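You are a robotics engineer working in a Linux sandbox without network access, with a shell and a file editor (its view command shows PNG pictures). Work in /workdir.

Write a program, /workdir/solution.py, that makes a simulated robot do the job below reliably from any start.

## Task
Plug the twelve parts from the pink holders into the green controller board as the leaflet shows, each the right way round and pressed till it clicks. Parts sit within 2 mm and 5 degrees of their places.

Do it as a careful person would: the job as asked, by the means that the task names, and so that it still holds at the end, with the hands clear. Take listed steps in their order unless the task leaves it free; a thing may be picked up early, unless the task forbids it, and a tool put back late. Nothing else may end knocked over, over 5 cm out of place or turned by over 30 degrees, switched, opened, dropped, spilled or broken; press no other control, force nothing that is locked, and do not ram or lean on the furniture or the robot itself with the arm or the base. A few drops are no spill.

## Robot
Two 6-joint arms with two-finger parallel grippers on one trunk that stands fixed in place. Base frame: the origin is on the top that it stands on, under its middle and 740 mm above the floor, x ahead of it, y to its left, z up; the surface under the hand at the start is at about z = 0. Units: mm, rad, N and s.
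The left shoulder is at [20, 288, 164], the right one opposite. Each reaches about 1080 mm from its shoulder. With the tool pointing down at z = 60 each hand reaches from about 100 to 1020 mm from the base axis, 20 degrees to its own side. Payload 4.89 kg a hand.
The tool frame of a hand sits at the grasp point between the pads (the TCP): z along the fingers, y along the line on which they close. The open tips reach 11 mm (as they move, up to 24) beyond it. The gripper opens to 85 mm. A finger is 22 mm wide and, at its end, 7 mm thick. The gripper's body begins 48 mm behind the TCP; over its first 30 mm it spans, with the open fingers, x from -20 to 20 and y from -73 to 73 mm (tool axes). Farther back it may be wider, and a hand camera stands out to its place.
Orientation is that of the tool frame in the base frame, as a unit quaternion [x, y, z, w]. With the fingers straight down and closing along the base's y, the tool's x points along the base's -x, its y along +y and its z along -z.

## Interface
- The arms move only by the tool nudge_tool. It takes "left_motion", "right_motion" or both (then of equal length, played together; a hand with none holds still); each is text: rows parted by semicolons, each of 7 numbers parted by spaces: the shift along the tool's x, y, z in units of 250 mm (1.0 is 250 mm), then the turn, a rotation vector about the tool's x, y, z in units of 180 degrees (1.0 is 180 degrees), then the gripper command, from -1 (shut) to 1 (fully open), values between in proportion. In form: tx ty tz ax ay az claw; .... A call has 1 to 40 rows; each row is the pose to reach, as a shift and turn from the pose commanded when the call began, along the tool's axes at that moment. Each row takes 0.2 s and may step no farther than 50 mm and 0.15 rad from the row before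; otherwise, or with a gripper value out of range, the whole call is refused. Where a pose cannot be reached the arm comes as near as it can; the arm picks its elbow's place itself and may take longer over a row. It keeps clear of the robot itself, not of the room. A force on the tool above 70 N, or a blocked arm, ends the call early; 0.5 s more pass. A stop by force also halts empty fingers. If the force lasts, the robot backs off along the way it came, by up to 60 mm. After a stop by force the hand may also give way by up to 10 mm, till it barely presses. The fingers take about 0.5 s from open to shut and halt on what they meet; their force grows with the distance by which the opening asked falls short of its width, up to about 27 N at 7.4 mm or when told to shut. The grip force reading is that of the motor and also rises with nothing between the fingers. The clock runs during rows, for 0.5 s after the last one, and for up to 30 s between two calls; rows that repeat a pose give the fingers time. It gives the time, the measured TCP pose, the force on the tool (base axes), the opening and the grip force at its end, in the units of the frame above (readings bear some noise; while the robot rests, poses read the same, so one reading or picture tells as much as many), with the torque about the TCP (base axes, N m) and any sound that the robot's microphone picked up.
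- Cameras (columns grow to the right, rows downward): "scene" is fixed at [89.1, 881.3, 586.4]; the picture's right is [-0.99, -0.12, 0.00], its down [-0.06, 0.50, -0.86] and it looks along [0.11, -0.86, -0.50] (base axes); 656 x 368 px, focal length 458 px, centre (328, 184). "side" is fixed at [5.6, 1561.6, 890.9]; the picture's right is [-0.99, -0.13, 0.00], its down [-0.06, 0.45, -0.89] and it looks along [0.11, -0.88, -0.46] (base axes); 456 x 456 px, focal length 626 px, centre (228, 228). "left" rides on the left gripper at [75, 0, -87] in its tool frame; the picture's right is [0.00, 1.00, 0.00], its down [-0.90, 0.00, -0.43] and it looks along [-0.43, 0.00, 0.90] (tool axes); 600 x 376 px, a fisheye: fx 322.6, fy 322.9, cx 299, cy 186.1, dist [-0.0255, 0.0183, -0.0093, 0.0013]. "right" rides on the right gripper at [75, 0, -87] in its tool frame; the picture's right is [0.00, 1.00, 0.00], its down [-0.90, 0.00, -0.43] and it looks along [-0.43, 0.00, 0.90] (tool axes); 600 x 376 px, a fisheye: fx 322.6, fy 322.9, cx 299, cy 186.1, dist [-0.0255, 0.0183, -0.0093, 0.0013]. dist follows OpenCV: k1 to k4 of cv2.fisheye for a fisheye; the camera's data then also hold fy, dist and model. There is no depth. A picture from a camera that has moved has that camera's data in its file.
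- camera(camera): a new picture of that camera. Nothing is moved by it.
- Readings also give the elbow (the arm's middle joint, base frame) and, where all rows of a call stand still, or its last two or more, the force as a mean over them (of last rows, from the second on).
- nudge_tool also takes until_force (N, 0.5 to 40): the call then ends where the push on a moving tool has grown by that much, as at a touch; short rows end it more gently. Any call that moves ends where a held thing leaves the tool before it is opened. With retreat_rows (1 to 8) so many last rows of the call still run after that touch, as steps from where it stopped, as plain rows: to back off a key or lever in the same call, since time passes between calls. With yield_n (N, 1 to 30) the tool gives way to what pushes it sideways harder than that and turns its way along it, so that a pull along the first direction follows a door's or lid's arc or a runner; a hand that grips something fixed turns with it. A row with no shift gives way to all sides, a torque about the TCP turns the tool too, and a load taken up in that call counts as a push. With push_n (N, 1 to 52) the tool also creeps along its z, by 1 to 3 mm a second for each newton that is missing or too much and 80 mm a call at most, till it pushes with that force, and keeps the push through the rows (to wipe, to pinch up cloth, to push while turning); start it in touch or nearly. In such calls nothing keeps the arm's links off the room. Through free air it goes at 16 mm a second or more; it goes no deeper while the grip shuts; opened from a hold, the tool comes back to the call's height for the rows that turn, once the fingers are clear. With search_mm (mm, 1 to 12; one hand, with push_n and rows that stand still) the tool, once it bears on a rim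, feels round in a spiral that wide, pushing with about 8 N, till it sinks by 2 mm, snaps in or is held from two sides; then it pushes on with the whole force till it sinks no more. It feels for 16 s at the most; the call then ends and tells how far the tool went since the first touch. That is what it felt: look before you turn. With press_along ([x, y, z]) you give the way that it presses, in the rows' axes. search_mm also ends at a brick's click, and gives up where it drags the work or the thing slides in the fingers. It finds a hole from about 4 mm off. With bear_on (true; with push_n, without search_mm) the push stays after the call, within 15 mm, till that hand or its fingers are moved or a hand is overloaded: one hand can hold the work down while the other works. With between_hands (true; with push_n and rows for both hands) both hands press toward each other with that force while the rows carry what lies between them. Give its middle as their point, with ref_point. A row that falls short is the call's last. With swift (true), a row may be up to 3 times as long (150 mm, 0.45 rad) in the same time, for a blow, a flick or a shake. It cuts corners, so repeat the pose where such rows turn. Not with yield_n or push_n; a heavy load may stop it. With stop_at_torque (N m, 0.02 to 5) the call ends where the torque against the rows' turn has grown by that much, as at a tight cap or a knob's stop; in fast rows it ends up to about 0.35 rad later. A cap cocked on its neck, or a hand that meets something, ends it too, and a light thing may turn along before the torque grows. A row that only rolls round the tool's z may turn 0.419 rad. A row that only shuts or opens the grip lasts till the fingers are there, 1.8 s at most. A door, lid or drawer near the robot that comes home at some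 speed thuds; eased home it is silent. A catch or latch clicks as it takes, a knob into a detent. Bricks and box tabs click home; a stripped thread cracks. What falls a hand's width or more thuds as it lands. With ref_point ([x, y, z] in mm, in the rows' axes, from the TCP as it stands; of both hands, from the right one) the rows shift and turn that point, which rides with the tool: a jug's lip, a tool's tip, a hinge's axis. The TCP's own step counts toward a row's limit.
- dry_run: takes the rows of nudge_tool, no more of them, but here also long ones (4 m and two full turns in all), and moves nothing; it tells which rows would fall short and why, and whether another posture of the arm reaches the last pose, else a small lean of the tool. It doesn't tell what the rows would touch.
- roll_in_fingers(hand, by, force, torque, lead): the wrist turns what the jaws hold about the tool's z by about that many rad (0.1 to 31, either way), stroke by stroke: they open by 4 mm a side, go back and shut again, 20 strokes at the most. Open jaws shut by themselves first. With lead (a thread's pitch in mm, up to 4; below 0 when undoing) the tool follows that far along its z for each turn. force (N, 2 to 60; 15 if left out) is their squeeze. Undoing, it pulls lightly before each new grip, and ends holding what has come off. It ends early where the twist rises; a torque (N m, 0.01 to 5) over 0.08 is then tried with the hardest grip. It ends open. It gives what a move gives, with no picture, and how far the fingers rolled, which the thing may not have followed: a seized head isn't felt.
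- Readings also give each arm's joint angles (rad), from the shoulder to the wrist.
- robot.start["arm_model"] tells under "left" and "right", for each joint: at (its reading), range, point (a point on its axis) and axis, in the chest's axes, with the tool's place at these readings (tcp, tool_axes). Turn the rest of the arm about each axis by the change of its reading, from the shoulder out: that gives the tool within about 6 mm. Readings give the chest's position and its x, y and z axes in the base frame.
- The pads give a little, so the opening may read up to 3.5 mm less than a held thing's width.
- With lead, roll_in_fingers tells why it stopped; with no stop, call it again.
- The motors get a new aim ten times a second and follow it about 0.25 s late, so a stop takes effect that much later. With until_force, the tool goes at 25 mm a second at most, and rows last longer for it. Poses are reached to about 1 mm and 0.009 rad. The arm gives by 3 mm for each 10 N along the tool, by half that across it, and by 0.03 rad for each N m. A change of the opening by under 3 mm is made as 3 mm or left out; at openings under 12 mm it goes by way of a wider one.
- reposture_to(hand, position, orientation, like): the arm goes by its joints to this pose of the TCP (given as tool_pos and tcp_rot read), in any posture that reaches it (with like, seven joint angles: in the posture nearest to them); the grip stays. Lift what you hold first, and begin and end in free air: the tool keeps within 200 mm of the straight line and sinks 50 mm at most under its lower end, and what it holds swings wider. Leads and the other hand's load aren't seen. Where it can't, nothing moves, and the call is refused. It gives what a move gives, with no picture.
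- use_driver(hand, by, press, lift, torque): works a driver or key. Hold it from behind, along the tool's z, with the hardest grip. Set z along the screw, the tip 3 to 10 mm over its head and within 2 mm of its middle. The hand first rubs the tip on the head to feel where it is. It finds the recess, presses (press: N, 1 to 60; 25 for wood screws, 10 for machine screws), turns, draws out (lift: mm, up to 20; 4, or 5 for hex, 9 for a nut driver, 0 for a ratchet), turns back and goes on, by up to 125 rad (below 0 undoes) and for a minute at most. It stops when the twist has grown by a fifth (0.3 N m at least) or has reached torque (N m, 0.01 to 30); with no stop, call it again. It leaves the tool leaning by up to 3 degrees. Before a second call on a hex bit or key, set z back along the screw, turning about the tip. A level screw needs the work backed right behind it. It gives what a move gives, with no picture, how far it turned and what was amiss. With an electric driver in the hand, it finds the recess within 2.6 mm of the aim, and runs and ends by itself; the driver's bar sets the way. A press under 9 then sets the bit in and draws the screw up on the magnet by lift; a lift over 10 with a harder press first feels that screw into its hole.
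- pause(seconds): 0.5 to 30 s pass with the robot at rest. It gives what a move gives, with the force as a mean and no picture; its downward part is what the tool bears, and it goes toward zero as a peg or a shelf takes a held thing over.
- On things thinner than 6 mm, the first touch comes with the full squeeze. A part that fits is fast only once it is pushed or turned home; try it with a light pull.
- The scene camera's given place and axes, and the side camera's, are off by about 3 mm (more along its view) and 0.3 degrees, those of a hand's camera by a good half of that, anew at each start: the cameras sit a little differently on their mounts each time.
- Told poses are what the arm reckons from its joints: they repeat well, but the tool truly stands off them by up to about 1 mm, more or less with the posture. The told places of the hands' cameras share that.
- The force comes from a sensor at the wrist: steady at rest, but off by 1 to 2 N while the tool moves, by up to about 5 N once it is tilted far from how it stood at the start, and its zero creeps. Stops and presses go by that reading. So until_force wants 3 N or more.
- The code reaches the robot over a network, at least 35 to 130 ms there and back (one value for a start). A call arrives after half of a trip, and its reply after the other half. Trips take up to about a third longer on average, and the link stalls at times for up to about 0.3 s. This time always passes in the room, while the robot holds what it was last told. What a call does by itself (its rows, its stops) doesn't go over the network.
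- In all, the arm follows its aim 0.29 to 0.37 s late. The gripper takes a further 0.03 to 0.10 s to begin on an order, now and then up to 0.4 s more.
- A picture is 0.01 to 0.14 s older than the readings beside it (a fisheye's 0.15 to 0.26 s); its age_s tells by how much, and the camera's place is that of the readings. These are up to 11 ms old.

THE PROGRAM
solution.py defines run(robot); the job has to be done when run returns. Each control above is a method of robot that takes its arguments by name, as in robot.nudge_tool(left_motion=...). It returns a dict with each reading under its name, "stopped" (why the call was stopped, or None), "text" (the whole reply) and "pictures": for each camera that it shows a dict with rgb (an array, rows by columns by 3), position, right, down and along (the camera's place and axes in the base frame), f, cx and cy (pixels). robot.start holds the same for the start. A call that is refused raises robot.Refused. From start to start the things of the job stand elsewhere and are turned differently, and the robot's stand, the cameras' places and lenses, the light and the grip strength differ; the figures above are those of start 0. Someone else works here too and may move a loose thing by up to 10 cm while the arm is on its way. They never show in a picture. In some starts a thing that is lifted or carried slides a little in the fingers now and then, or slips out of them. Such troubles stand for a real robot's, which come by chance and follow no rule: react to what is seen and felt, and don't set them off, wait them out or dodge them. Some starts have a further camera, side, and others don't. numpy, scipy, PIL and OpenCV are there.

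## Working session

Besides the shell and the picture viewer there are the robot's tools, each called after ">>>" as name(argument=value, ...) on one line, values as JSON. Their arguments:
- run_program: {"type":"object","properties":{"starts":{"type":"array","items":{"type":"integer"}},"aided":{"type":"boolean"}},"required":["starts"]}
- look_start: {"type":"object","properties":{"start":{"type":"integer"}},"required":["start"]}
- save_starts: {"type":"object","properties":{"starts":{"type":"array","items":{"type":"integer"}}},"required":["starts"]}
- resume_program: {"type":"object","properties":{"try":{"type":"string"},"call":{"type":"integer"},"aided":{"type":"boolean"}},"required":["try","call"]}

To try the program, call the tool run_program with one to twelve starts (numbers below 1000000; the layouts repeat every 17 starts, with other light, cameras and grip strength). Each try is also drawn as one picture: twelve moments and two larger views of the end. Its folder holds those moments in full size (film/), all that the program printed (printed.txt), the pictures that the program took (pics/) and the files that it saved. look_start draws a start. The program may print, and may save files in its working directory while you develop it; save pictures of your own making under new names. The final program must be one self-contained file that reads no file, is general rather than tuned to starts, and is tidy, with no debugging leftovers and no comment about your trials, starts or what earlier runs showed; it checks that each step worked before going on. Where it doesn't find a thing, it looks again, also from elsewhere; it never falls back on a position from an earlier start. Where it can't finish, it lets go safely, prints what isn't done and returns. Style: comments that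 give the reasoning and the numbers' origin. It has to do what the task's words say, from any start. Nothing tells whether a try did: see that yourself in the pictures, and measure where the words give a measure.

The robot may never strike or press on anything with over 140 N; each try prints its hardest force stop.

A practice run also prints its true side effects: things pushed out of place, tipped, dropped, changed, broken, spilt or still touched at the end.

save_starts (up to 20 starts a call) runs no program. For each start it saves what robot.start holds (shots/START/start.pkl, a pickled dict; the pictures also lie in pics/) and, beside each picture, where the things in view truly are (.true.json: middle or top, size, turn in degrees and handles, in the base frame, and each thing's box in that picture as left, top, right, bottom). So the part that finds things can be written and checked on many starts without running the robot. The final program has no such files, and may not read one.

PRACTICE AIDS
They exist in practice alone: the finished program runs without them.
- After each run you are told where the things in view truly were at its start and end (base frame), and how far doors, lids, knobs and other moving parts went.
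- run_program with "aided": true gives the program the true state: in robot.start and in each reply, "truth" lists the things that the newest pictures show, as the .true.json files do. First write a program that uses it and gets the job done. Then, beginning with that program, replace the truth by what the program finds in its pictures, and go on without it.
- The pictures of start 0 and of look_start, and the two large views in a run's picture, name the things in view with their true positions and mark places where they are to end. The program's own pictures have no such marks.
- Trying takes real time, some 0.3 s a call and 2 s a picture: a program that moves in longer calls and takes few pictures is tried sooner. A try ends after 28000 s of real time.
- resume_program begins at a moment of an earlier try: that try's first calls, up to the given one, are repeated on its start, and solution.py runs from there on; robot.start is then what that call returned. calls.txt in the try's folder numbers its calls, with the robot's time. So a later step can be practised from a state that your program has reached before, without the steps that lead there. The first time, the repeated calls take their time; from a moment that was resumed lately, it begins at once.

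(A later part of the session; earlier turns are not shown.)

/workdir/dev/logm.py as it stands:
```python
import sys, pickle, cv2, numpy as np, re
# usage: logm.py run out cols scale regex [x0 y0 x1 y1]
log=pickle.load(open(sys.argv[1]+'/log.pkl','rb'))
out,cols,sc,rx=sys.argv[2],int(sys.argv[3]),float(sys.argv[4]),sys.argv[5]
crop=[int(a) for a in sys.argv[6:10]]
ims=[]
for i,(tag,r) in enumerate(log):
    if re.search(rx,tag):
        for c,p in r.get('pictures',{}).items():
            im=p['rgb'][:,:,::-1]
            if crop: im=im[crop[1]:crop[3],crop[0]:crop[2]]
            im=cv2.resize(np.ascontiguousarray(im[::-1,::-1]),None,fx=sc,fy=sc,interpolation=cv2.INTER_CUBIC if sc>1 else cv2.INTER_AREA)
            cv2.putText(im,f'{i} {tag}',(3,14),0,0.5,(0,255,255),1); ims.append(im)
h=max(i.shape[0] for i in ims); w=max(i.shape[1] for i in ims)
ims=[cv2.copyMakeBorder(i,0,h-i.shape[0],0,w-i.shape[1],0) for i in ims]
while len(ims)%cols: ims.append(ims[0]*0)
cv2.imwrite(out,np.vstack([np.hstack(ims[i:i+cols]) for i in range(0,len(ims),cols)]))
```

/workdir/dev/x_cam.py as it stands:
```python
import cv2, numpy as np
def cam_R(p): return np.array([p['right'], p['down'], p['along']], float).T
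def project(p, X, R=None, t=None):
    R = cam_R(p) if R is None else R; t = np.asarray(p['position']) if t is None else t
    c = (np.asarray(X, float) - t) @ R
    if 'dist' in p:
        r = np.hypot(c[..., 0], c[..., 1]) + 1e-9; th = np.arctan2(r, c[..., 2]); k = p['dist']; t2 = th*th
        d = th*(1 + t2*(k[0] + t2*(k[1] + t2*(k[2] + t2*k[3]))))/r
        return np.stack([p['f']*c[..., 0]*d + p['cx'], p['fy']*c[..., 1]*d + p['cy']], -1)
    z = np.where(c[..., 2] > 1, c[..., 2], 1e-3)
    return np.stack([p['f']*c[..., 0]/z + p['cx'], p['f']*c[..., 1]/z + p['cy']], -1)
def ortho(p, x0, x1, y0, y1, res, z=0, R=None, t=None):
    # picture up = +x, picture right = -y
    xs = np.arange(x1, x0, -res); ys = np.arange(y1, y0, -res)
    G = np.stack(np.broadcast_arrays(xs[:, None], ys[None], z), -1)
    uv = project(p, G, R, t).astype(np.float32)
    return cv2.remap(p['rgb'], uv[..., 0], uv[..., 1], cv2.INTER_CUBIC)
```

```bash
cd /workdir; cat solution.py | tail -60; cat dev/t_board.py; python dev/logm.py runs/009_start4 v/a.png 3 1 'board(0|1|2|3|4|5)$'; cat shots/4/pics/000_scene.true.json | head -c 2500
```

```text
    c = (x*x+z*z-425**2-392**2)/(2*425*392)
    if abs(c) > 1: return None
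    q4 = np.arccos(c); q2 = np.arctan2(x, z) - np.arctan2(392*np.sin(q4), 425+392*c)
    return np.array([-s*phi, q2, q4, wrap(q2+q4-th, 1.8), wrap(s*a+np.pi/2), wrap(s*b)])
def jmove(x, h, p, R, tag='move', grip=None, hold=0):
    if grip is not None: x.grip[h] = grip
    p0, Ra = x.pose(h); q0 = ik(h, p0, Ra); q1 = ik(h, np.array(p, float), R)
    assert q1 is not None and (q1 > LIM[:, 0]).all() and (q1 < LIM[:, 1]).all(), q1
    for n in range(1, 41):
        P = [fk(h, q0+(q1-q0)*i/n) for i in range(n+1)]
        if all(np.linalg.norm(a[0]-b[0]) < 45 and Rot.from_matrix(a[1].T@b[1]).magnitude() < 0.14 for a, b in zip(P, P[1:])): break
    rows = [list(Ra.T@(a-p0)/250) + list(Rot.from_matrix(Ra.T@b).as_rotvec()/np.pi) + [x.grip[h]] for a, b in P[1:]+P[-1:]*hold]
    r = x.r.nudge_tool(**{h+'_motion': ';'.join(' '.join('%.6f' % v for v in row) for row in rows)})
    x.rec(tag, r)
    print(tag, h, 'aim', np.array(p), 'at', r[h+'_tool_pos'], 'stopped', r['stopped'], 't', r['time_s'])
    return r
def run(robot):
    x = X(robot)
    def mv(h, p, R=None, **k):
        r = x.move(h, p, R, **k)
        if np.linalg.norm(np.array(r[h+'_tool_pos'])-p) > 6:
            x.save(); raise SystemExit('short')
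    park = {'left': [380, 520, 380], 'right': [380, -520, 380]}
    S = np.array([250., 0, 250])
    S = np.array([310., 0, 270])
    mv('left', [504, 247, 380]); mv('left', park['left']); mv('right', [514, -224, 380])
    jobs = {'left': [('relay', [182, -30], 21, 45), ('term', [408, -113], 14, 42)], 'right': [('tilt', [163, 20], 9, 31), ('buzzer', [185, -119], 12, -1), ('display', [435, -242], 11, -58)]}
    for h in ('right',):
        o = 'right' if h == 'left' else 'left'; s = SIDE[h]
        Rv = down(-90*s, 65)
        ray = Rv @ CAM_R @ np.array([0, -np.sin(np.radians(18)), np.cos(np.radians(18))])
        pv = S - 68*ray - Rv @ CAM_P
        for name, c, tip, yaw in jobs[h]:
            mv(h, [c[0]-40, c[1], 330], down(0))
            mv(h, [c[0], c[1], 130], down(yaw), grip=0.4)
            p, R = look_pose([c[0], c[1], tip+8], 105, yaw, 0, 22)
            p[2] = max(p[2], 65)
            
            mv(h, p, R); x.cam(h, name+'_top')
            mv(h, [c[0], c[1], 80], down(yaw)); x.cam(h, name+'_pre')
            mv(h, [c[0], c[1], tip+23.5], down(yaw), hold=1)
            mv(h, [c[0], c[1], tip+23.5], down(yaw), grip=-1, hold=4)
            mv(h, [c[0], c[1], 130], down(yaw))
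            mv(h, S+[0, 100*s, 60], down(0))
            x.cam(h, name+'_held')
            mv(o, [330, -250*s, 350], down(-60*s, 20))
            x.move(o, pv, Rv)
            for k, R in enumerate([down(0), down(90*s), down(160*s), down(90*s), down(0), down(-90*s), down(-90*s, -45), down(-90*s, -72), down(-90*s, -45)]):
                x.move(h, S - 24*R[:, 2], R)
                if k not in (3, 4): x.cam(o, name+'_side%d' % k)
            mv(h, S+[0, 100*s, 60], down(0))
            mv(o, [330, -250*s, 350], down(-60*s, 20))
            mv(o, park[o], down(0))
            mv(h, [c[0], c[1], 130], down(yaw))
            mv(h, [c[0], c[1], tip+24], down(yaw))
            mv(h, [c[0], c[1], tip+24], grip=0.4, hold=3)
            mv(h, [c[0], c[1], 130], down(yaw))
            mv(h, [c[0]-40, c[1], 330], down(0))
            x.save()
        mv(h, park[h], down(0))
exec(open('dev/x_base.py').read()); exec(open('dev/x_cam.py').read())
from scipy.optimize import least_squares
log=pickle.load(open('runs/009_start4/log.pkl','rb'))
P=[r['pictures']['left'] for t,r in log if t.startswith('board')]
# match SIFT on orthos, then bundle-adjust mount error + points
sift=cv2.SIFT_create(3000, contrastThreshold=0.02)
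F=[]
for p in P:
    o=ortho(p,190,400,-230,50,0.3,z=6); g=cv2.cvtColor(o,cv2.COLOR_RGB2GRAY)
    k,d=sift.detectAndCompute(g,None); xy=np.array([q.pt for q in k]); X=np.c_[400-xy[:,1]*0.3,50-xy[:,0]*0.3,np.full(len(xy),6.)]
    F.append((X,d,project(p,X)))
def rays(p,uv):
    K=np.array([[p['f'],0,p['cx']],[0,p['fy'],p['cy']],[0,0,1]])
    n=cv2.fisheye.undistortPoints(uv[None].astype(float),K,np.array(p['dist']))[0]
    v=np.c_[n,np.ones(len(n))]; return v/np.linalg.norm(v,axis=1,keepdims=True)
M=[]
for i in range(len(P)):
  for j in range(i):
    m=cv2.BFMatcher().knnMatch(F[i][1],F[j][1],k=2)
    m=[(a.queryIdx,a.trainIdx) for a,b in m if a.distance<0.7*b.distance and np.linalg.norm(F[i][0][a.queryIdx]-F[j][0][a.trainIdx])<8]
    if len(m)>5:
        m=np.array(m); M.append((i,j,rays(P[i],F[i][2][m[:,0]]),rays(P[j],F[j][2][m[:,1]])))
print(len(M),sum(len(m[2]) for m in M))
def poses(x):
    out=[]
    for n,p in enumerate(P):
        R=cam_R(p); e=x[7+6*n:13+6*n]
        out.append((R@Rot.from_rotvec(x[3:6]/200+e[3:]/200).as_matrix(), p['position']+R@(x[:3]+e[:3])))
    return out
def res(x):
    C=poses(x); r=[]
    for i,j,a,b in M:
        A=a@C[i][0].T; B=b@C[j][0].T
        A=C[i][1]+A*((x[6]-C[i][1][2])/A[:,2])[:,None]; B=C[j][1]+B*((x[6]-C[j][1][2])/B[:,2])[:,None]
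        r.append((A-B)[:,:2].ravel()/0.15)
    return np.concatenate(r+[x[:3]/3,x[3:6]/1,x[7:]/0.15])
x=np.zeros(7+6*len(P)); x[6]=6
s=least_squares(res,x,loss='cauchy'); x=s.x
print(x[:3],np.degrees(x[3:6]/200),x[6]); print(x[7:].reshape(-1,6)); print(np.median(abs(res(x)))*0.15)
C=poses(x); pickle.dump((P,C),open('v/board_views.pkl','wb'))
import sys
def mos(z,res=0.2,idx=range(7)):
    acc=0;W=0
    for n in idx:
        p=P[n]; o=ortho(p,195,395,-225,45,res,z,*C[n]).astype(np.float32)
        q=dict(p); m=np.ones((376,600,3),np.uint8)*255; m[220:,:220]=0; m[220:,380:]=0; m[340:]=0; q['rgb']=m
        w=ortho(q,195,395,-225,45,res,z,*C[n]).astype(np.float32)/255
        xs=np.arange(395,195,-res); ys=np.arange(45,-225,-res); d2=(xs[:,None]-C[n][1][0])**2+(ys[None]-C[n][1][1])**2+C[n][1][2]**2
        w=w*((1e4/d2)**4)[...,None]; acc=acc+o*w; W=W+w
    return (acc/(W+1e-9)).astype(np.uint8)
for z in (9,10,11,12,13,14,15):
    o=mos(z,0.4); g=cv2.cvtColor(o,cv2.COLOR_RGB2GRAY).astype(float); print(z,(cv2.Laplacian(cv2.GaussianBlur(g,(0,0),1),cv2.CV_64F)[50:130,200:430]**2).mean())
cv2.imwrite('v/a.png',mos(13,0.16)[:,:,::-1])
{"time_s": 0.0, "things": [{"name": "radio card", "centre": [192.0, 146.0, 10.0], "size": [20.0, 32.0, 19.0], "yaw": -26.0, "tilt": 0, "foot_top_z": [0.0, 19.0], "box": [331, 229, 342, 243]}, {"name": "processor module", "centre": [434.0, 101.0, 8.0], "size": [34.0, 30.0, 16.0], "yaw": 137.0, "tilt": 0, "foot_top_z": [0.0, 16.0], "box": [223, 229, 242, 244]}, {"name": "display module", "centre": [402.0, -286.0, 10.0], "size": [38.0, 26.0, 20.0], "yaw": 180.0, "tilt": 0, "foot_top_z": [0.0, 20.0], "box": [232, 144, 245, 154]}, {"name": "buzzer", "centre": [147.0, -151.0, 10.0], "size": [24.0, 24.0, 20.0], "yaw": 45.0, "tilt": 0, "foot_top_z": [0.0,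 21.0], "box": [327, 160, 336, 170]}, {"name": "motor driver", "centre": [159.0, 25.0, 12.0], "size": [22.0, 28.0, 24.0], "yaw": 138.0, "tilt": 0, "foot_top_z": [0.0, 24.0], "box": [333, 196, 346, 209]}, {"name": "tilt sensor", "centre": [259.0, 290.0, 8.0], "size": [22.0, 22.0, 16.0], "yaw": -45.0, "tilt": 0, "foot_top_z": [0.0, 16.0], "box": [312, 278, 326, 292]}, {"name": "speed knob", "centre": [75.0, -128.0, 9.0], "size": [22.0, 22.0, 17.0], "yaw": -108.0, "tilt": 0, "foot_top_z": [0.0, 17.0], "box": [354, 163, 362, 172]}, {"name": "motor driver", "centre": [237.0, -463.0, 12.0], "size": [22.0, 28.0, 24.0], "yaw": 38.0, "tilt": 0, "foot_top_z": [0.0, 24.0], "box": [281, 111, 292, 120]}, {"name": "terminal block", "centre": [408.0, -113.0, 11.0], "size": [24.0, 15.0, 22.0], "yaw": 132.0, "tilt": 0, "foot_top_z": [0.0, 22.0], "box": [234, 177, 244, 187]}, {"name": "fuse", "centre": [340.0, 272.0, 5.0], "size": [29.0, 9.0, 27.0], "yaw": 1.0, "tilt": 90, "foot_top_z": [0.0, 9.0], "box": [273, 279, 287, 292]}, {"name": "relay", "centre": [182.0, -30.0, 14.0], "size": [29.0, 17.0, 28.0], "yaw": 45.0, "tilt": 0, "foot_top_z": [0.0, 29.0], "box": [321, 182, 333, 197]}, {"name": "terminal block", "centre": [174.0, -365.0, 11.0], "size": [24.0, 15.0, 22.0], "yaw": -37.0, "tilt": 0, "foot_top_z": [0.0, 22.0], "box": [305, 124, 314, 132]}, {"name": "controller leaflet", "centre": [571.0, -189.0, 133.0], "size": [420.0, 193.0, 265.0], "yaw": -99.0, "tilt": 0, "foot_top_z": [0.0, 265.0], "box": [116, 102, 224, 226]}, {"name": "roller", "centre": [378.0, 380.0, 22.0], "size": [22.0, 22.0, 44.0], "yaw": 0.0, "tilt": 90, "foot_top_z": [9.0, 36.0], "box": [260, 314, 272, 334]}, {"name": "roller", "centre": [332.0, 380.0, 22.0], "size": [22.0, 22.0, 44.0], "yaw": 0.0, "tilt": 90, "foot_top_z":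 [9.0, 36.0], "box": [284, 311, 296
```

View /workdir/v/a.png

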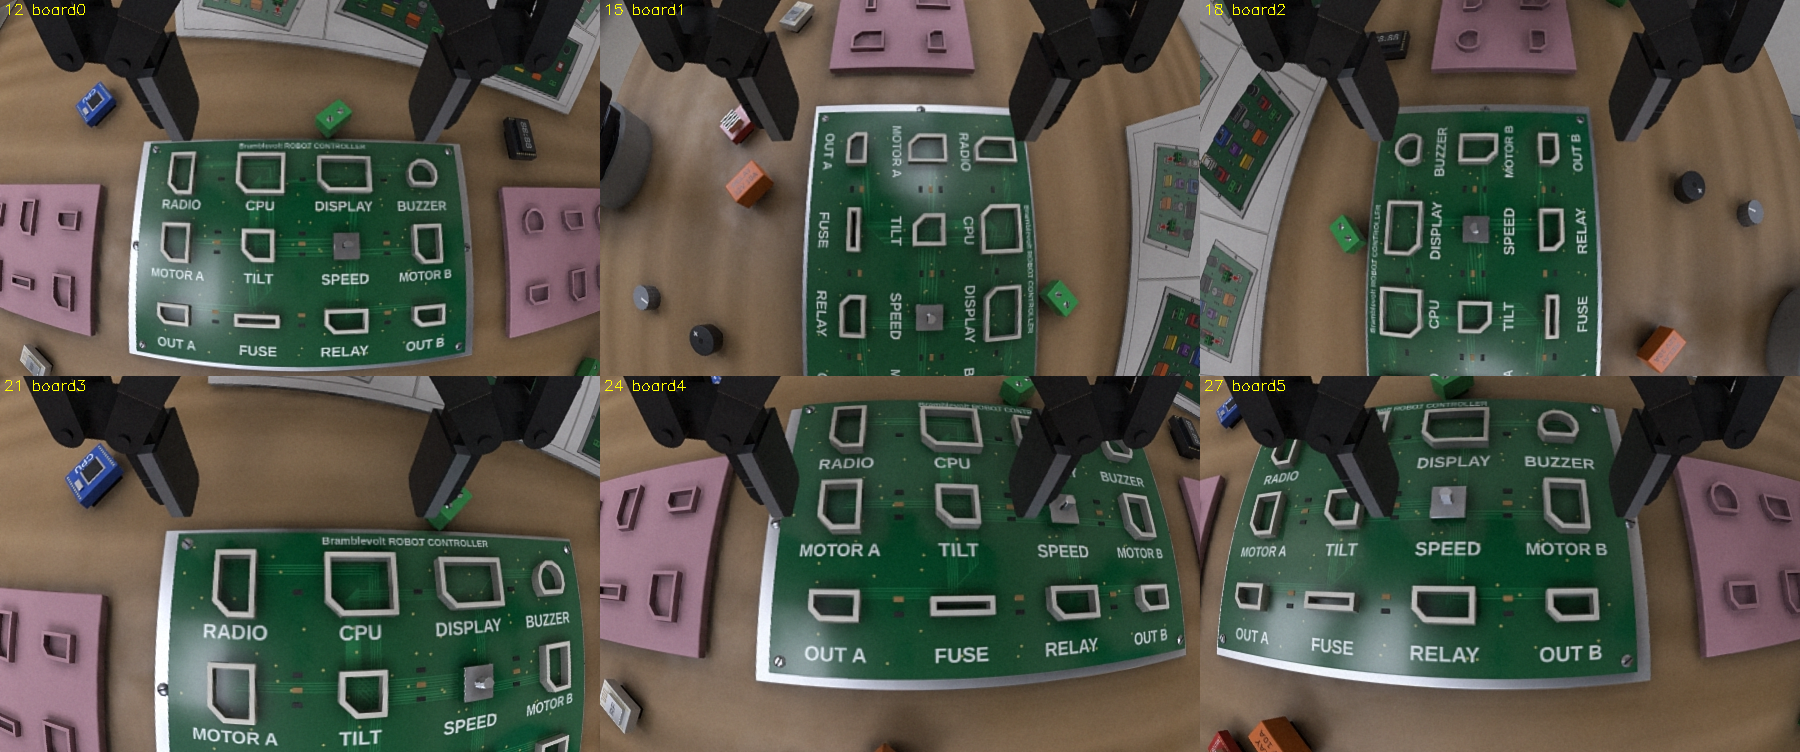

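```bash
cd /workdir; cat > dev/t_board.py <<'EOF'
exec(open('dev/x_base.py').read()); exec(open('dev/x_cam.py').read())
from scipy.optimize import least_squares
log=pickle.load(open('runs/009_start4/log.pkl','rb'))
P=[r['pictures']['left'] for t,r in log if t.startswith('board')]
sift=cv2.SIFT_create(3000, contrastThreshold=0.02)
F=[]
for p in P:
    o=ortho(p,190,400,-230,50,0.3,z=10); g=cv2.cvtColor(o,cv2.COLOR_RGB2GRAY)
    k,d=sift.detectAndCompute(g,None); xy=np.array([q.pt for q in k]); X=np.c_[400-xy[:,1]*0.3,50-xy[:,0]*0.3,np.full(len(xy),10.)]
    # label rows only
    F.append((X,d,project(p,X)))
def rays(p,uv):
    K=np.array([[p['f'],0,p['cx']],[0,p['fy'],p['cy']],[0,0,1]])
    n=cv2.fisheye.undistortPoints(uv[None].astype(float),K,np.array(p['dist']))[0]
    v=np.c_[n,np.ones(len(n))]; return v/np.linalg.norm(v,axis=1,keepdims=True)
M=[]
for i in range(len(P)):
  for j in range(i):
    m=cv2.BFMatcher().knnMatch(F[i][1],F[j][1],k=2)
    m=[(a.queryIdx,a.trainIdx) for a,b in m if a.distance<0.7*b.distance and np.linalg.norm(F[i][0][a.queryIdx]-F[j][0][a.trainIdx])<8]
    if len(m)>5:
        m=np.array(m); M.append((i,j,rays(P[i],F[i][2][m[:,0]]),rays(P[j],F[j][2][m[:,1]])))
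print(len(M),sum(len(m[2]) for m in M))
def poses(x):
    out=[]
    for n,p in enumerate(P):
        R=cam_R(p); e=x[7+6*n:13+6*n]
        out.append((R@Rot.from_rotvec(x[3:6]/200+e[3:]/200).as_matrix(), p['position']+R@(x[:3]+e[:3])))
    return out
def raw(x):
    C=poses(x); r=[]
    for i,j,a,b in M:
        A=a@C[i][0].T
        A=C[i][1]+A*((x[6]-C[i][1][2])/A[:,2])[:,None]
        v=(A-C[j][1])@C[j][0]; v/=np.linalg.norm(v,axis=1,keepdims=True)
        r.append((v-b)*322)
    return np.concatenate(r)
x=np.zeros(7+6*len(P)); x[6]=10
for sc in (8,4,2,1,.6,.6):
    w=1/(1+(np.linalg.norm(raw(x),axis=1)/sc)**2)
    x=least_squares(lambda x: np.r_[(raw(x)*w[:,None]).ravel()/0.5/3, x[:3]/2,x[3:6]/1,x[7:]/0.2],x,max_nfev=5).x
    print(x[:3],np.degrees(x[3:6]/200),x[6],np.median(np.linalg.norm(raw(x),axis=1)))
print(x[7:].reshape(-1,6))
C=poses(x); pickle.dump((P,C),open('v/board_views.pkl','wb'))
for p,c in zip(P,C): print(c[1], c[0][:,2])
EOF
python dev/t_board.py
```

```text
66 7340
[ 0.98 -0.91  0.64] [-0.19  0.2  -0.03] 13.2319197600063 0.27831128021520946
[ 0.96 -0.87  0.59] [-0.19  0.2   0.  ] 13.341390592151061 0.2593413478588037
[ 0.97 -0.88  0.61] [-0.19  0.2   0.01] 13.312336207321382 0.25797721287968334
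[ 0.98 -0.9   0.64] [-0.19  0.2   0.  ] 13.257338030770478 0.25962740558679587
[ 0.99 -0.93  0.67] [-0.19  0.2  -0.  ] 13.194752509650026 0.2626435028755136
[ 0.99 -0.92  0.67] [-0.18  0.2  -0.01] 13.190009497953422 0.26439143185407654
[[ 0.01 -0.08  0.09  0.09  0.03 -0.08]
 [ 0.11 -0.09 -0.27  0.19  0.1  -0.05]
 [ 0.1   0.03  0.14 -0.05  0.14 -0.08]
 [ 0.01  0.12  0.03 -0.03 -0.02 -0.07]
 [-0.08  0.1  -0.    0.02 -0.06 -0.05]
 [-0.12 -0.05  0.15  0.08 -0.08  0.02]
 [ 0.06 -0.14  0.09  0.1  -0.03  0.  ]
 [-0.01  0.28 -0.29 -0.08 -0.09 -0.04]
 [ 0.11 -0.31 -0.04 -0.14 -0.05  0.56]
 [-0.1   0.22  0.02 -0.18  0.09 -0.05]
 [-0.21 -0.13 -0.13  0.06 -0.08  0.01]
 [ 0.13  0.03  0.22 -0.09  0.07 -0.18]]
[293.33 -88.21 228.29] [ 0.27 -0.   -0.96]
[294.2  -92.47 228.83] [ 0.    0.27 -0.96]
[296.48 -87.56 228.88] [ 0.   -0.27 -0.96]
[331.92 -33.7  159.9 ] [ 0.27  0.   -0.96]
[242.99 -33.98 159.64] [ 0.27  0.01 -0.96]
[ 242.19 -143.73  158.64] [ 0.27 -0.   -0.96]
[ 331.89 -144.45  158.98] [ 0.27  0.01 -0.96]
[341.38 -90.2  133.62] [ 0.01 -0.58 -0.81]
[340.9   18.76 134.68] [ 0.01 -0.57 -0.82]
[251.09  18.37 133.63] [ 0.01 -0.58 -0.81]
[252.08 -91.46 132.85] [ 0.   -0.58 -0.81]
[ 207.8  -114.38  130.54] [ 0.65  0.01 -0.76]
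```

```bash
cd /workdir; cat > dev/t_board2.py <<'EOF'
exec(open('dev/x_base.py').read()); exec(open('dev/x_cam.py').read())
P,C=pickle.load(open('v/board_views.pkl','rb'))
def mos(z,res=0.2,idx=range(7),box=(195,395,-225,45),pw=4):
    acc=0;W=0
    for n in idx:
        p=P[n]; o=ortho(p,*box,res,z,*C[n]).astype(np.float32)
        q=dict(p); m=np.ones((376,600,3),np.uint8)*255; m[220:,:220]=0; m[220:,380:]=0; m[340:]=0; q['rgb']=m
        w=ortho(q,*box,res,z,*C[n]).astype(np.float32)/255
        xs=np.arange(box[1],box[0],-res); ys=np.arange(box[3],box[2],-res); d2=(xs[:,None]-C[n][1][0])**2+(ys[None]-C[n][1][1])**2+C[n][1][2]**2
        w=np.clip(w,0,1)*((1e4/d2)**pw)[...,None]; acc=acc+o*w; W=W+w
    return (acc/(W+1e-9)).astype(np.uint8)
if __name__=='__main__':
  for z in np.arange(11,23,1.):
    o=mos(z,0.4,range(12),pw=0); g=cv2.cvtColor(o,cv2.COLOR_RGB2GRAY).astype(float); L=cv2.Laplacian(cv2.GaussianBlur(g,(0,0),1),cv2.CV_64F)**2
    print(z,L[60:125,200:430].mean(), L[140:170,200:430].mean())
  cv2.imwrite('v/a.png',mos(19,0.16,range(12),pw=1)[:,:,::-1])
EOF
python dev/t_board2.py
```

```text
11.0 5.427340593430995 5.013058862839116
12.0 6.105242059587874 9.526134191785864
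13.0 6.889609812787615 20.97119520442686
14.0 6.325320154966251 17.23993282926795
15.0 5.891641764005077 8.102243239655632
16.0 5.542386350586214 5.7548508234254925
17.0 5.920389675456625 5.51172236568923
18.0 8.471297001353355 6.1166436812399425
19.0 15.202441451177512 6.842027047736854
20.0 23.192896206243308 8.821864641027606
21.0 17.520829119429678 9.31832177650595
22.0 10.234509523189505 9.738531094461216
```

View /workdir/v/a.png

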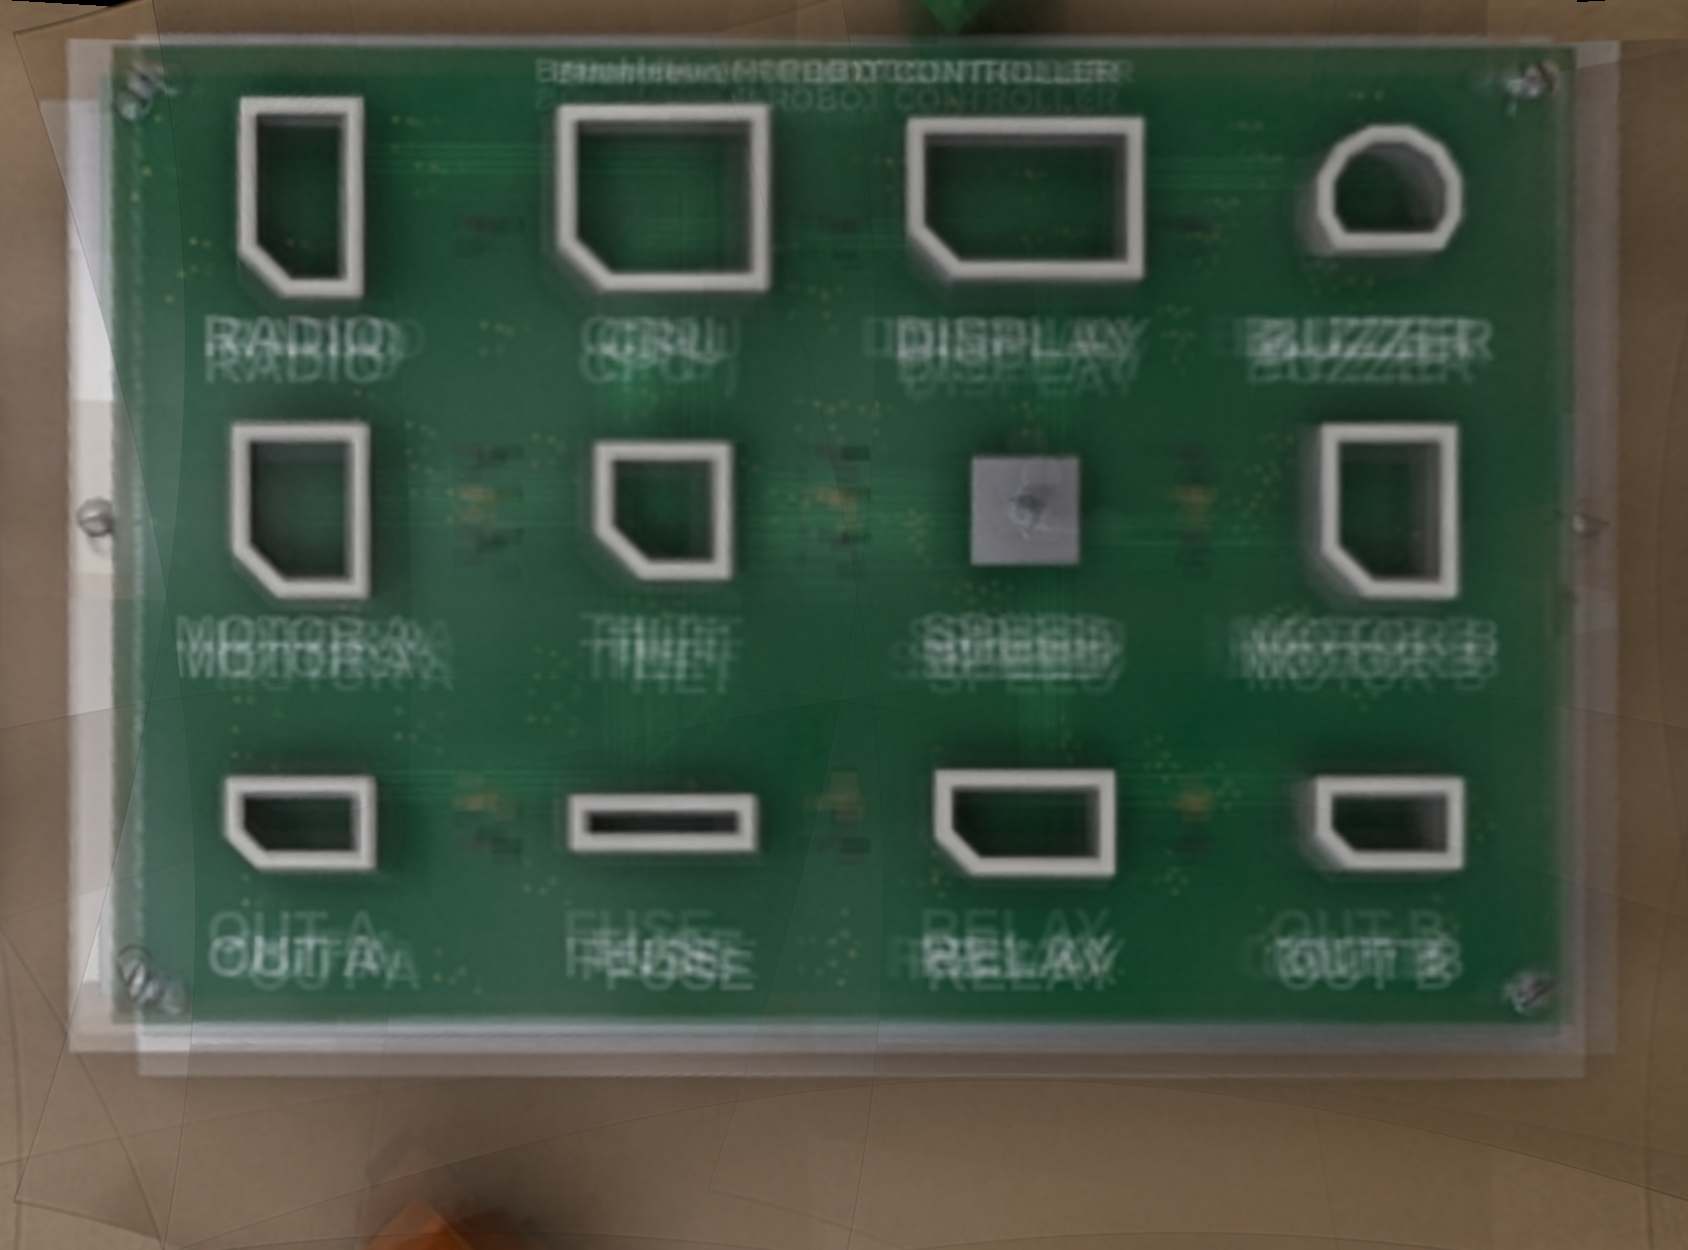

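```bash
cd /workdir; cat > dev/t_board3.py <<'EOF'
__name__='x'
exec(open('dev/t_board2.py').read())
res=0.1; box=(195,395,-225,45)
o=mos(20.1,res,range(12),box,pw=1); g=o.min(2).astype(np.float32)
# board coords: bx=-(y+90), by=x-295
m=(g>105).astype(np.uint8)
cs,h=cv2.findContours(m,cv2.RETR_CCOMP,cv2.CHAIN_APPROX_NONE)
for c,hh in zip(cs,h[0]):
    if cv2.contourArea(c)*res*res<50: continue
    if hh[3]<0 and hh[2]<0: continue
    b=np.c_[-(45-c[:,0,0]*res+90), 395-c[:,0,1]*res-295]
    lo,hi=np.percentile(b,3,0),np.percentile(b,97,0); ctr=(lo+hi)/2
    d=np.percentile((b-ctr).sum(1),3)
    print('inner' if hh[3]>=0 else 'outer',ctr,hi-lo,'chamfer',d+(hi-lo).sum()/2)
    if abs(ctr[0]-87)<3 and ctr[1]>50: print((b-ctr)[cv2.convexHull(c,returnPoints=False)[:,0]][::3])
cv2.imwrite('v/a.png',mos(13.3,0.16,range(12),pw=2)[:,:,::-1])
b=(275,315,-139,-99)
cv2.imwrite('v/b.png',np.hstack([mos(z,0.1,range(12),(295,330,-137,-102),pw=1)[:,:,::-1] for z in (20,26,28,30,32)]))
EOF
python dev/t_board3.py
```

```text
outer [-29.1  -31.65] [29.4  8.7] chamfer 1.32899999999999
inner [-29.05 -31.65] [24.5  3.9] chamfer 1.0470000000000041
outer [ 86.5 -31.7] [23.4 14.4] chamfer 4.999999999999972
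inner [ 86.55 -31.65] [18.7  9.7] chamfer 3.8999999999999773
outer [-86.95 -31.65] [23.5  14.51] chamfer 5.208999999999987
inner [-86.95 -31.6 ] [18.5  9.6] chamfer 3.8999999999999773
outer [ 28.75 -31.65] [28.3 16.3] chamfer 5.900000000000034
inner [ 28.8 -31.6] [23.6 11.6] chamfer 4.599999999999966
outer [25.   18.25] [ 8.8 16.1] chamfer 1.1000000000000068
outer [-29.15  18.25] [21.5 21.5] chamfer 7.299999999999997
inner [-29.05  18.3 ] [16.5 16.6] chamfer 5.799999999999997
outer [86.5 18.2] [21.4 27.4] chamfer 7.100000000000023
inner [86.6  18.15] [16.6 22.7] chamfer 5.899999999999977
outer [-87.05  18.25] [21.7 27.5] chamfer 7.5
inner [-86.9   18.25] [16.6 22.5] chamfer 5.899999999999981
outer [86.5 69.6] [22.6 19.4] chamfer 3.3680000000000163
[[  2.3   9.8]
 [  4.4   9.1]
 [  8.3   6.7]
 [ 10.2   3.7]
 [ 11.4   0.3]
 [ 11.1  -5.2]
 [  8.8  -9.1]
 [  7.9  -9.6]
 [ -8.7  -9.4]
 [-11.2  -5. ]
 [-11.2   1.3]
 [-10.8   2.3]
 [ -8.3   6.4]
 [ -4.5   8.9]]
inner [86.6  69.65] [18.2 14.9] chamfer 2.6000000000000387
[[-2.2   7.45]
 [ 2.7   7.25]
 [ 6.6   5.05]
 [ 8.7   1.55]
 [ 9.1   0.45]
 [ 9.1  -4.05]
 [ 7.7  -6.65]
 [ 3.4  -7.45]
 [-7.1  -7.15]
 [-8.8  -4.55]
 [-9.1   0.65]
 [-7.3   4.05]
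 [-6.3   5.35]]
outer [28.75 68.  ] [37.1 25.4] chamfer 7.199999999999989
inner [28.8 68.1] [32.6 20.8] chamfer 5.900000000000034
outer [-29.1   68.15] [33.4 29.5] chamfer 7.200000000000006
inner [-29.    68.15] [28.6 24.5] chamfer 5.882000000000016
outer [-86.95  68.2 ] [19.5 31.6] chamfer 7.300000000000011
inner [-86.95  68.25] [14.7 26.5] chamfer 5.899999999999984
outer [-62.15  12.55] [123.3 161.9] chamfer 11.044999999999959
```

View /workdir/v/a.png

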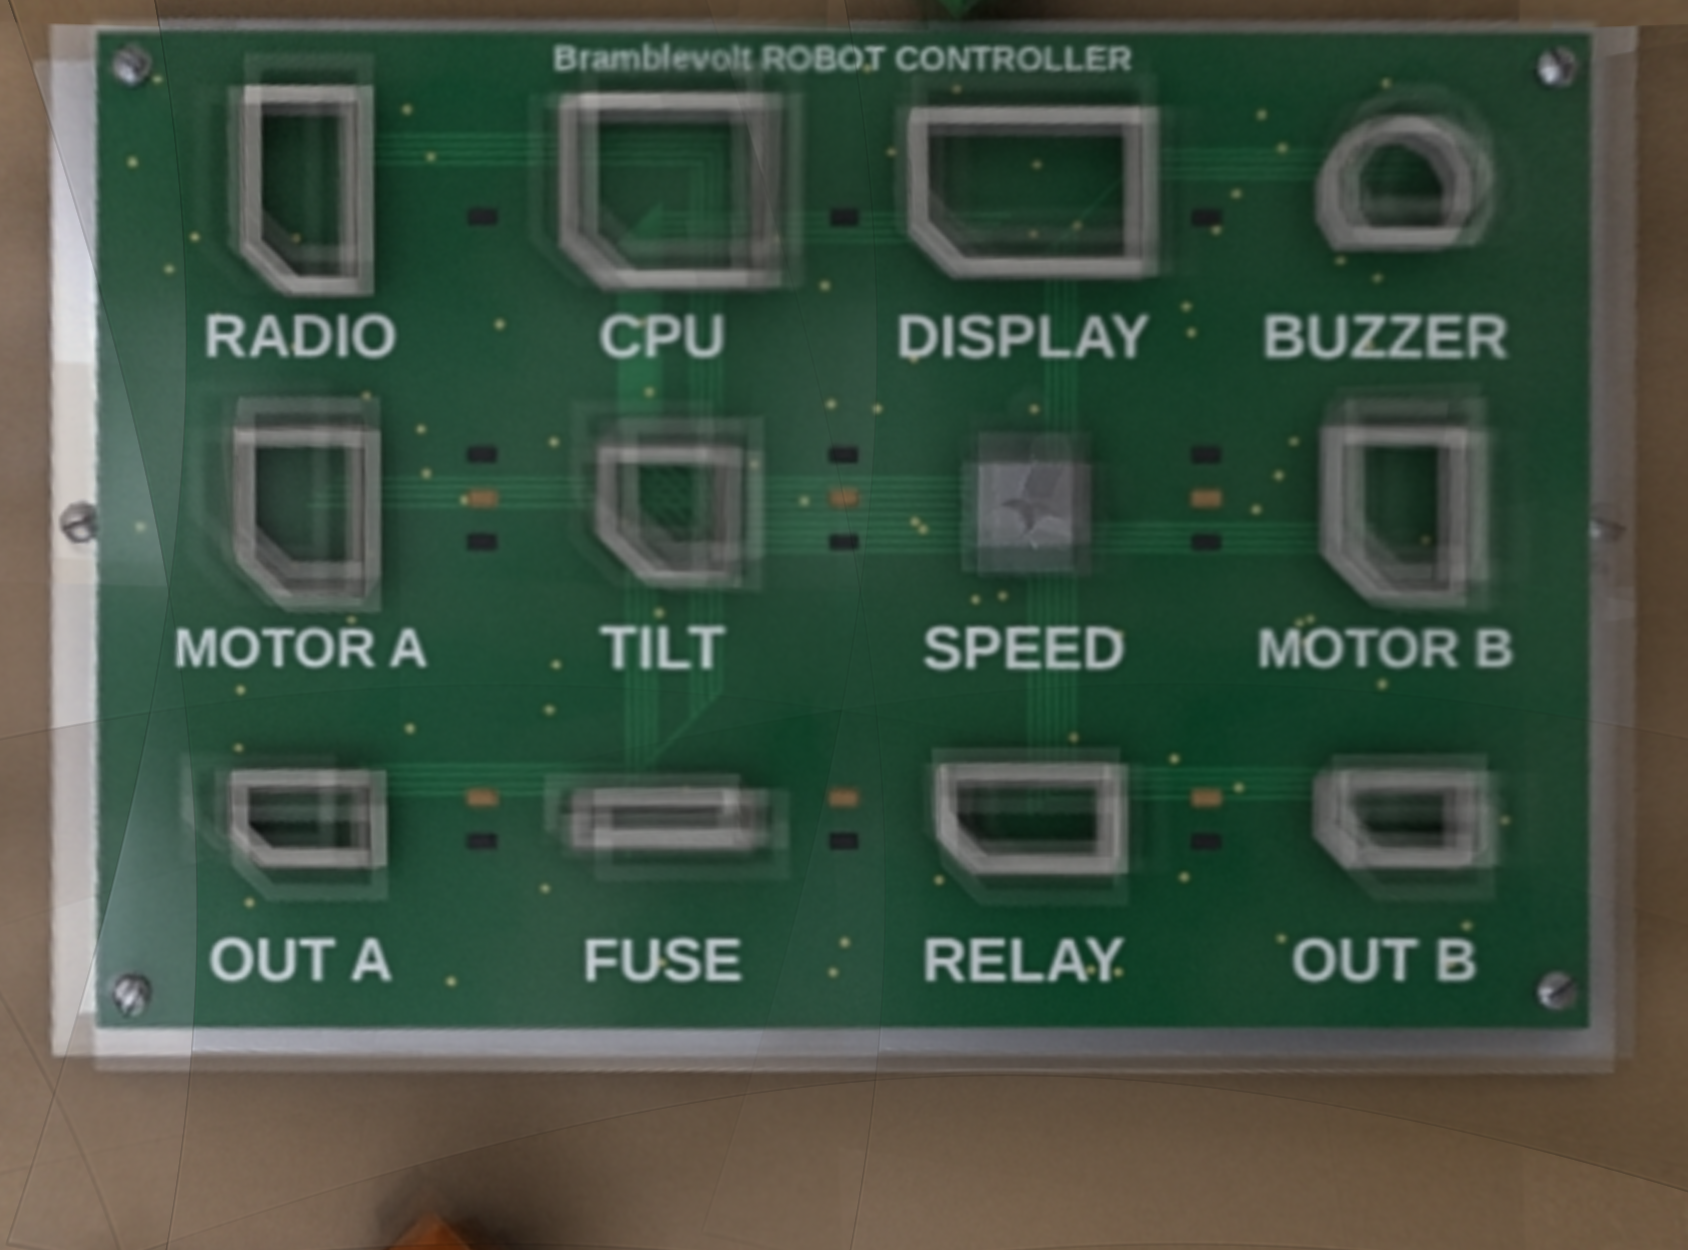

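View /workdir/v/b.png

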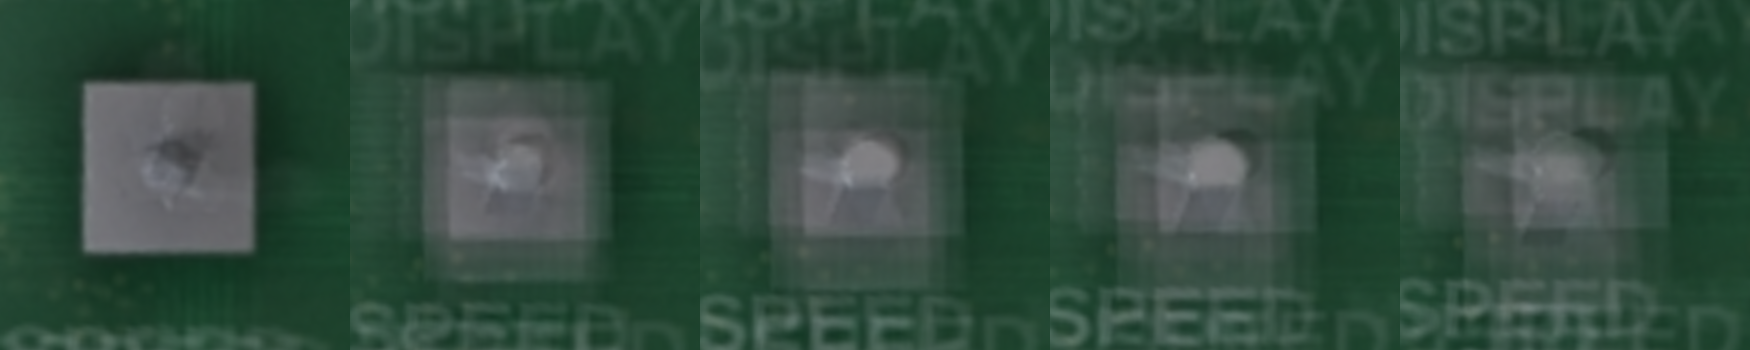

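```bash
cd /workdir; python - <<'EOF'
import pickle
for r in ('011_start4','012_start4','013_start10'):
    print(r,[t for t,x in pickle.load(open('runs/'+r+'/log.pkl','rb')) if x.get('pictures')])
EOF
python dev/logm.py runs/013_start10 v/a.png 5 2 'tilt' 210 20 390 290; python dev/logm.py runs/011_start4 v/b.png 5 2 'relay' 210 20 390 290
```

```text
011_start4 ['relay_top', 'relay_pre', 'relay_held', 'relay_side0', 'relay_side1', 'relay_side2', 'relay_side5', 'relay_side6', 'relay_side7', 'relay_side8']
012_start4 ['term_table0', 'term_table1']
013_start10 ['tilt_top', 'tilt_pre', 'tilt_held', 'tilt_side0', 'tilt_side1', 'tilt_side2', 'tilt_side5', 'tilt_side6', 'tilt_side7', 'tilt_side8']
```

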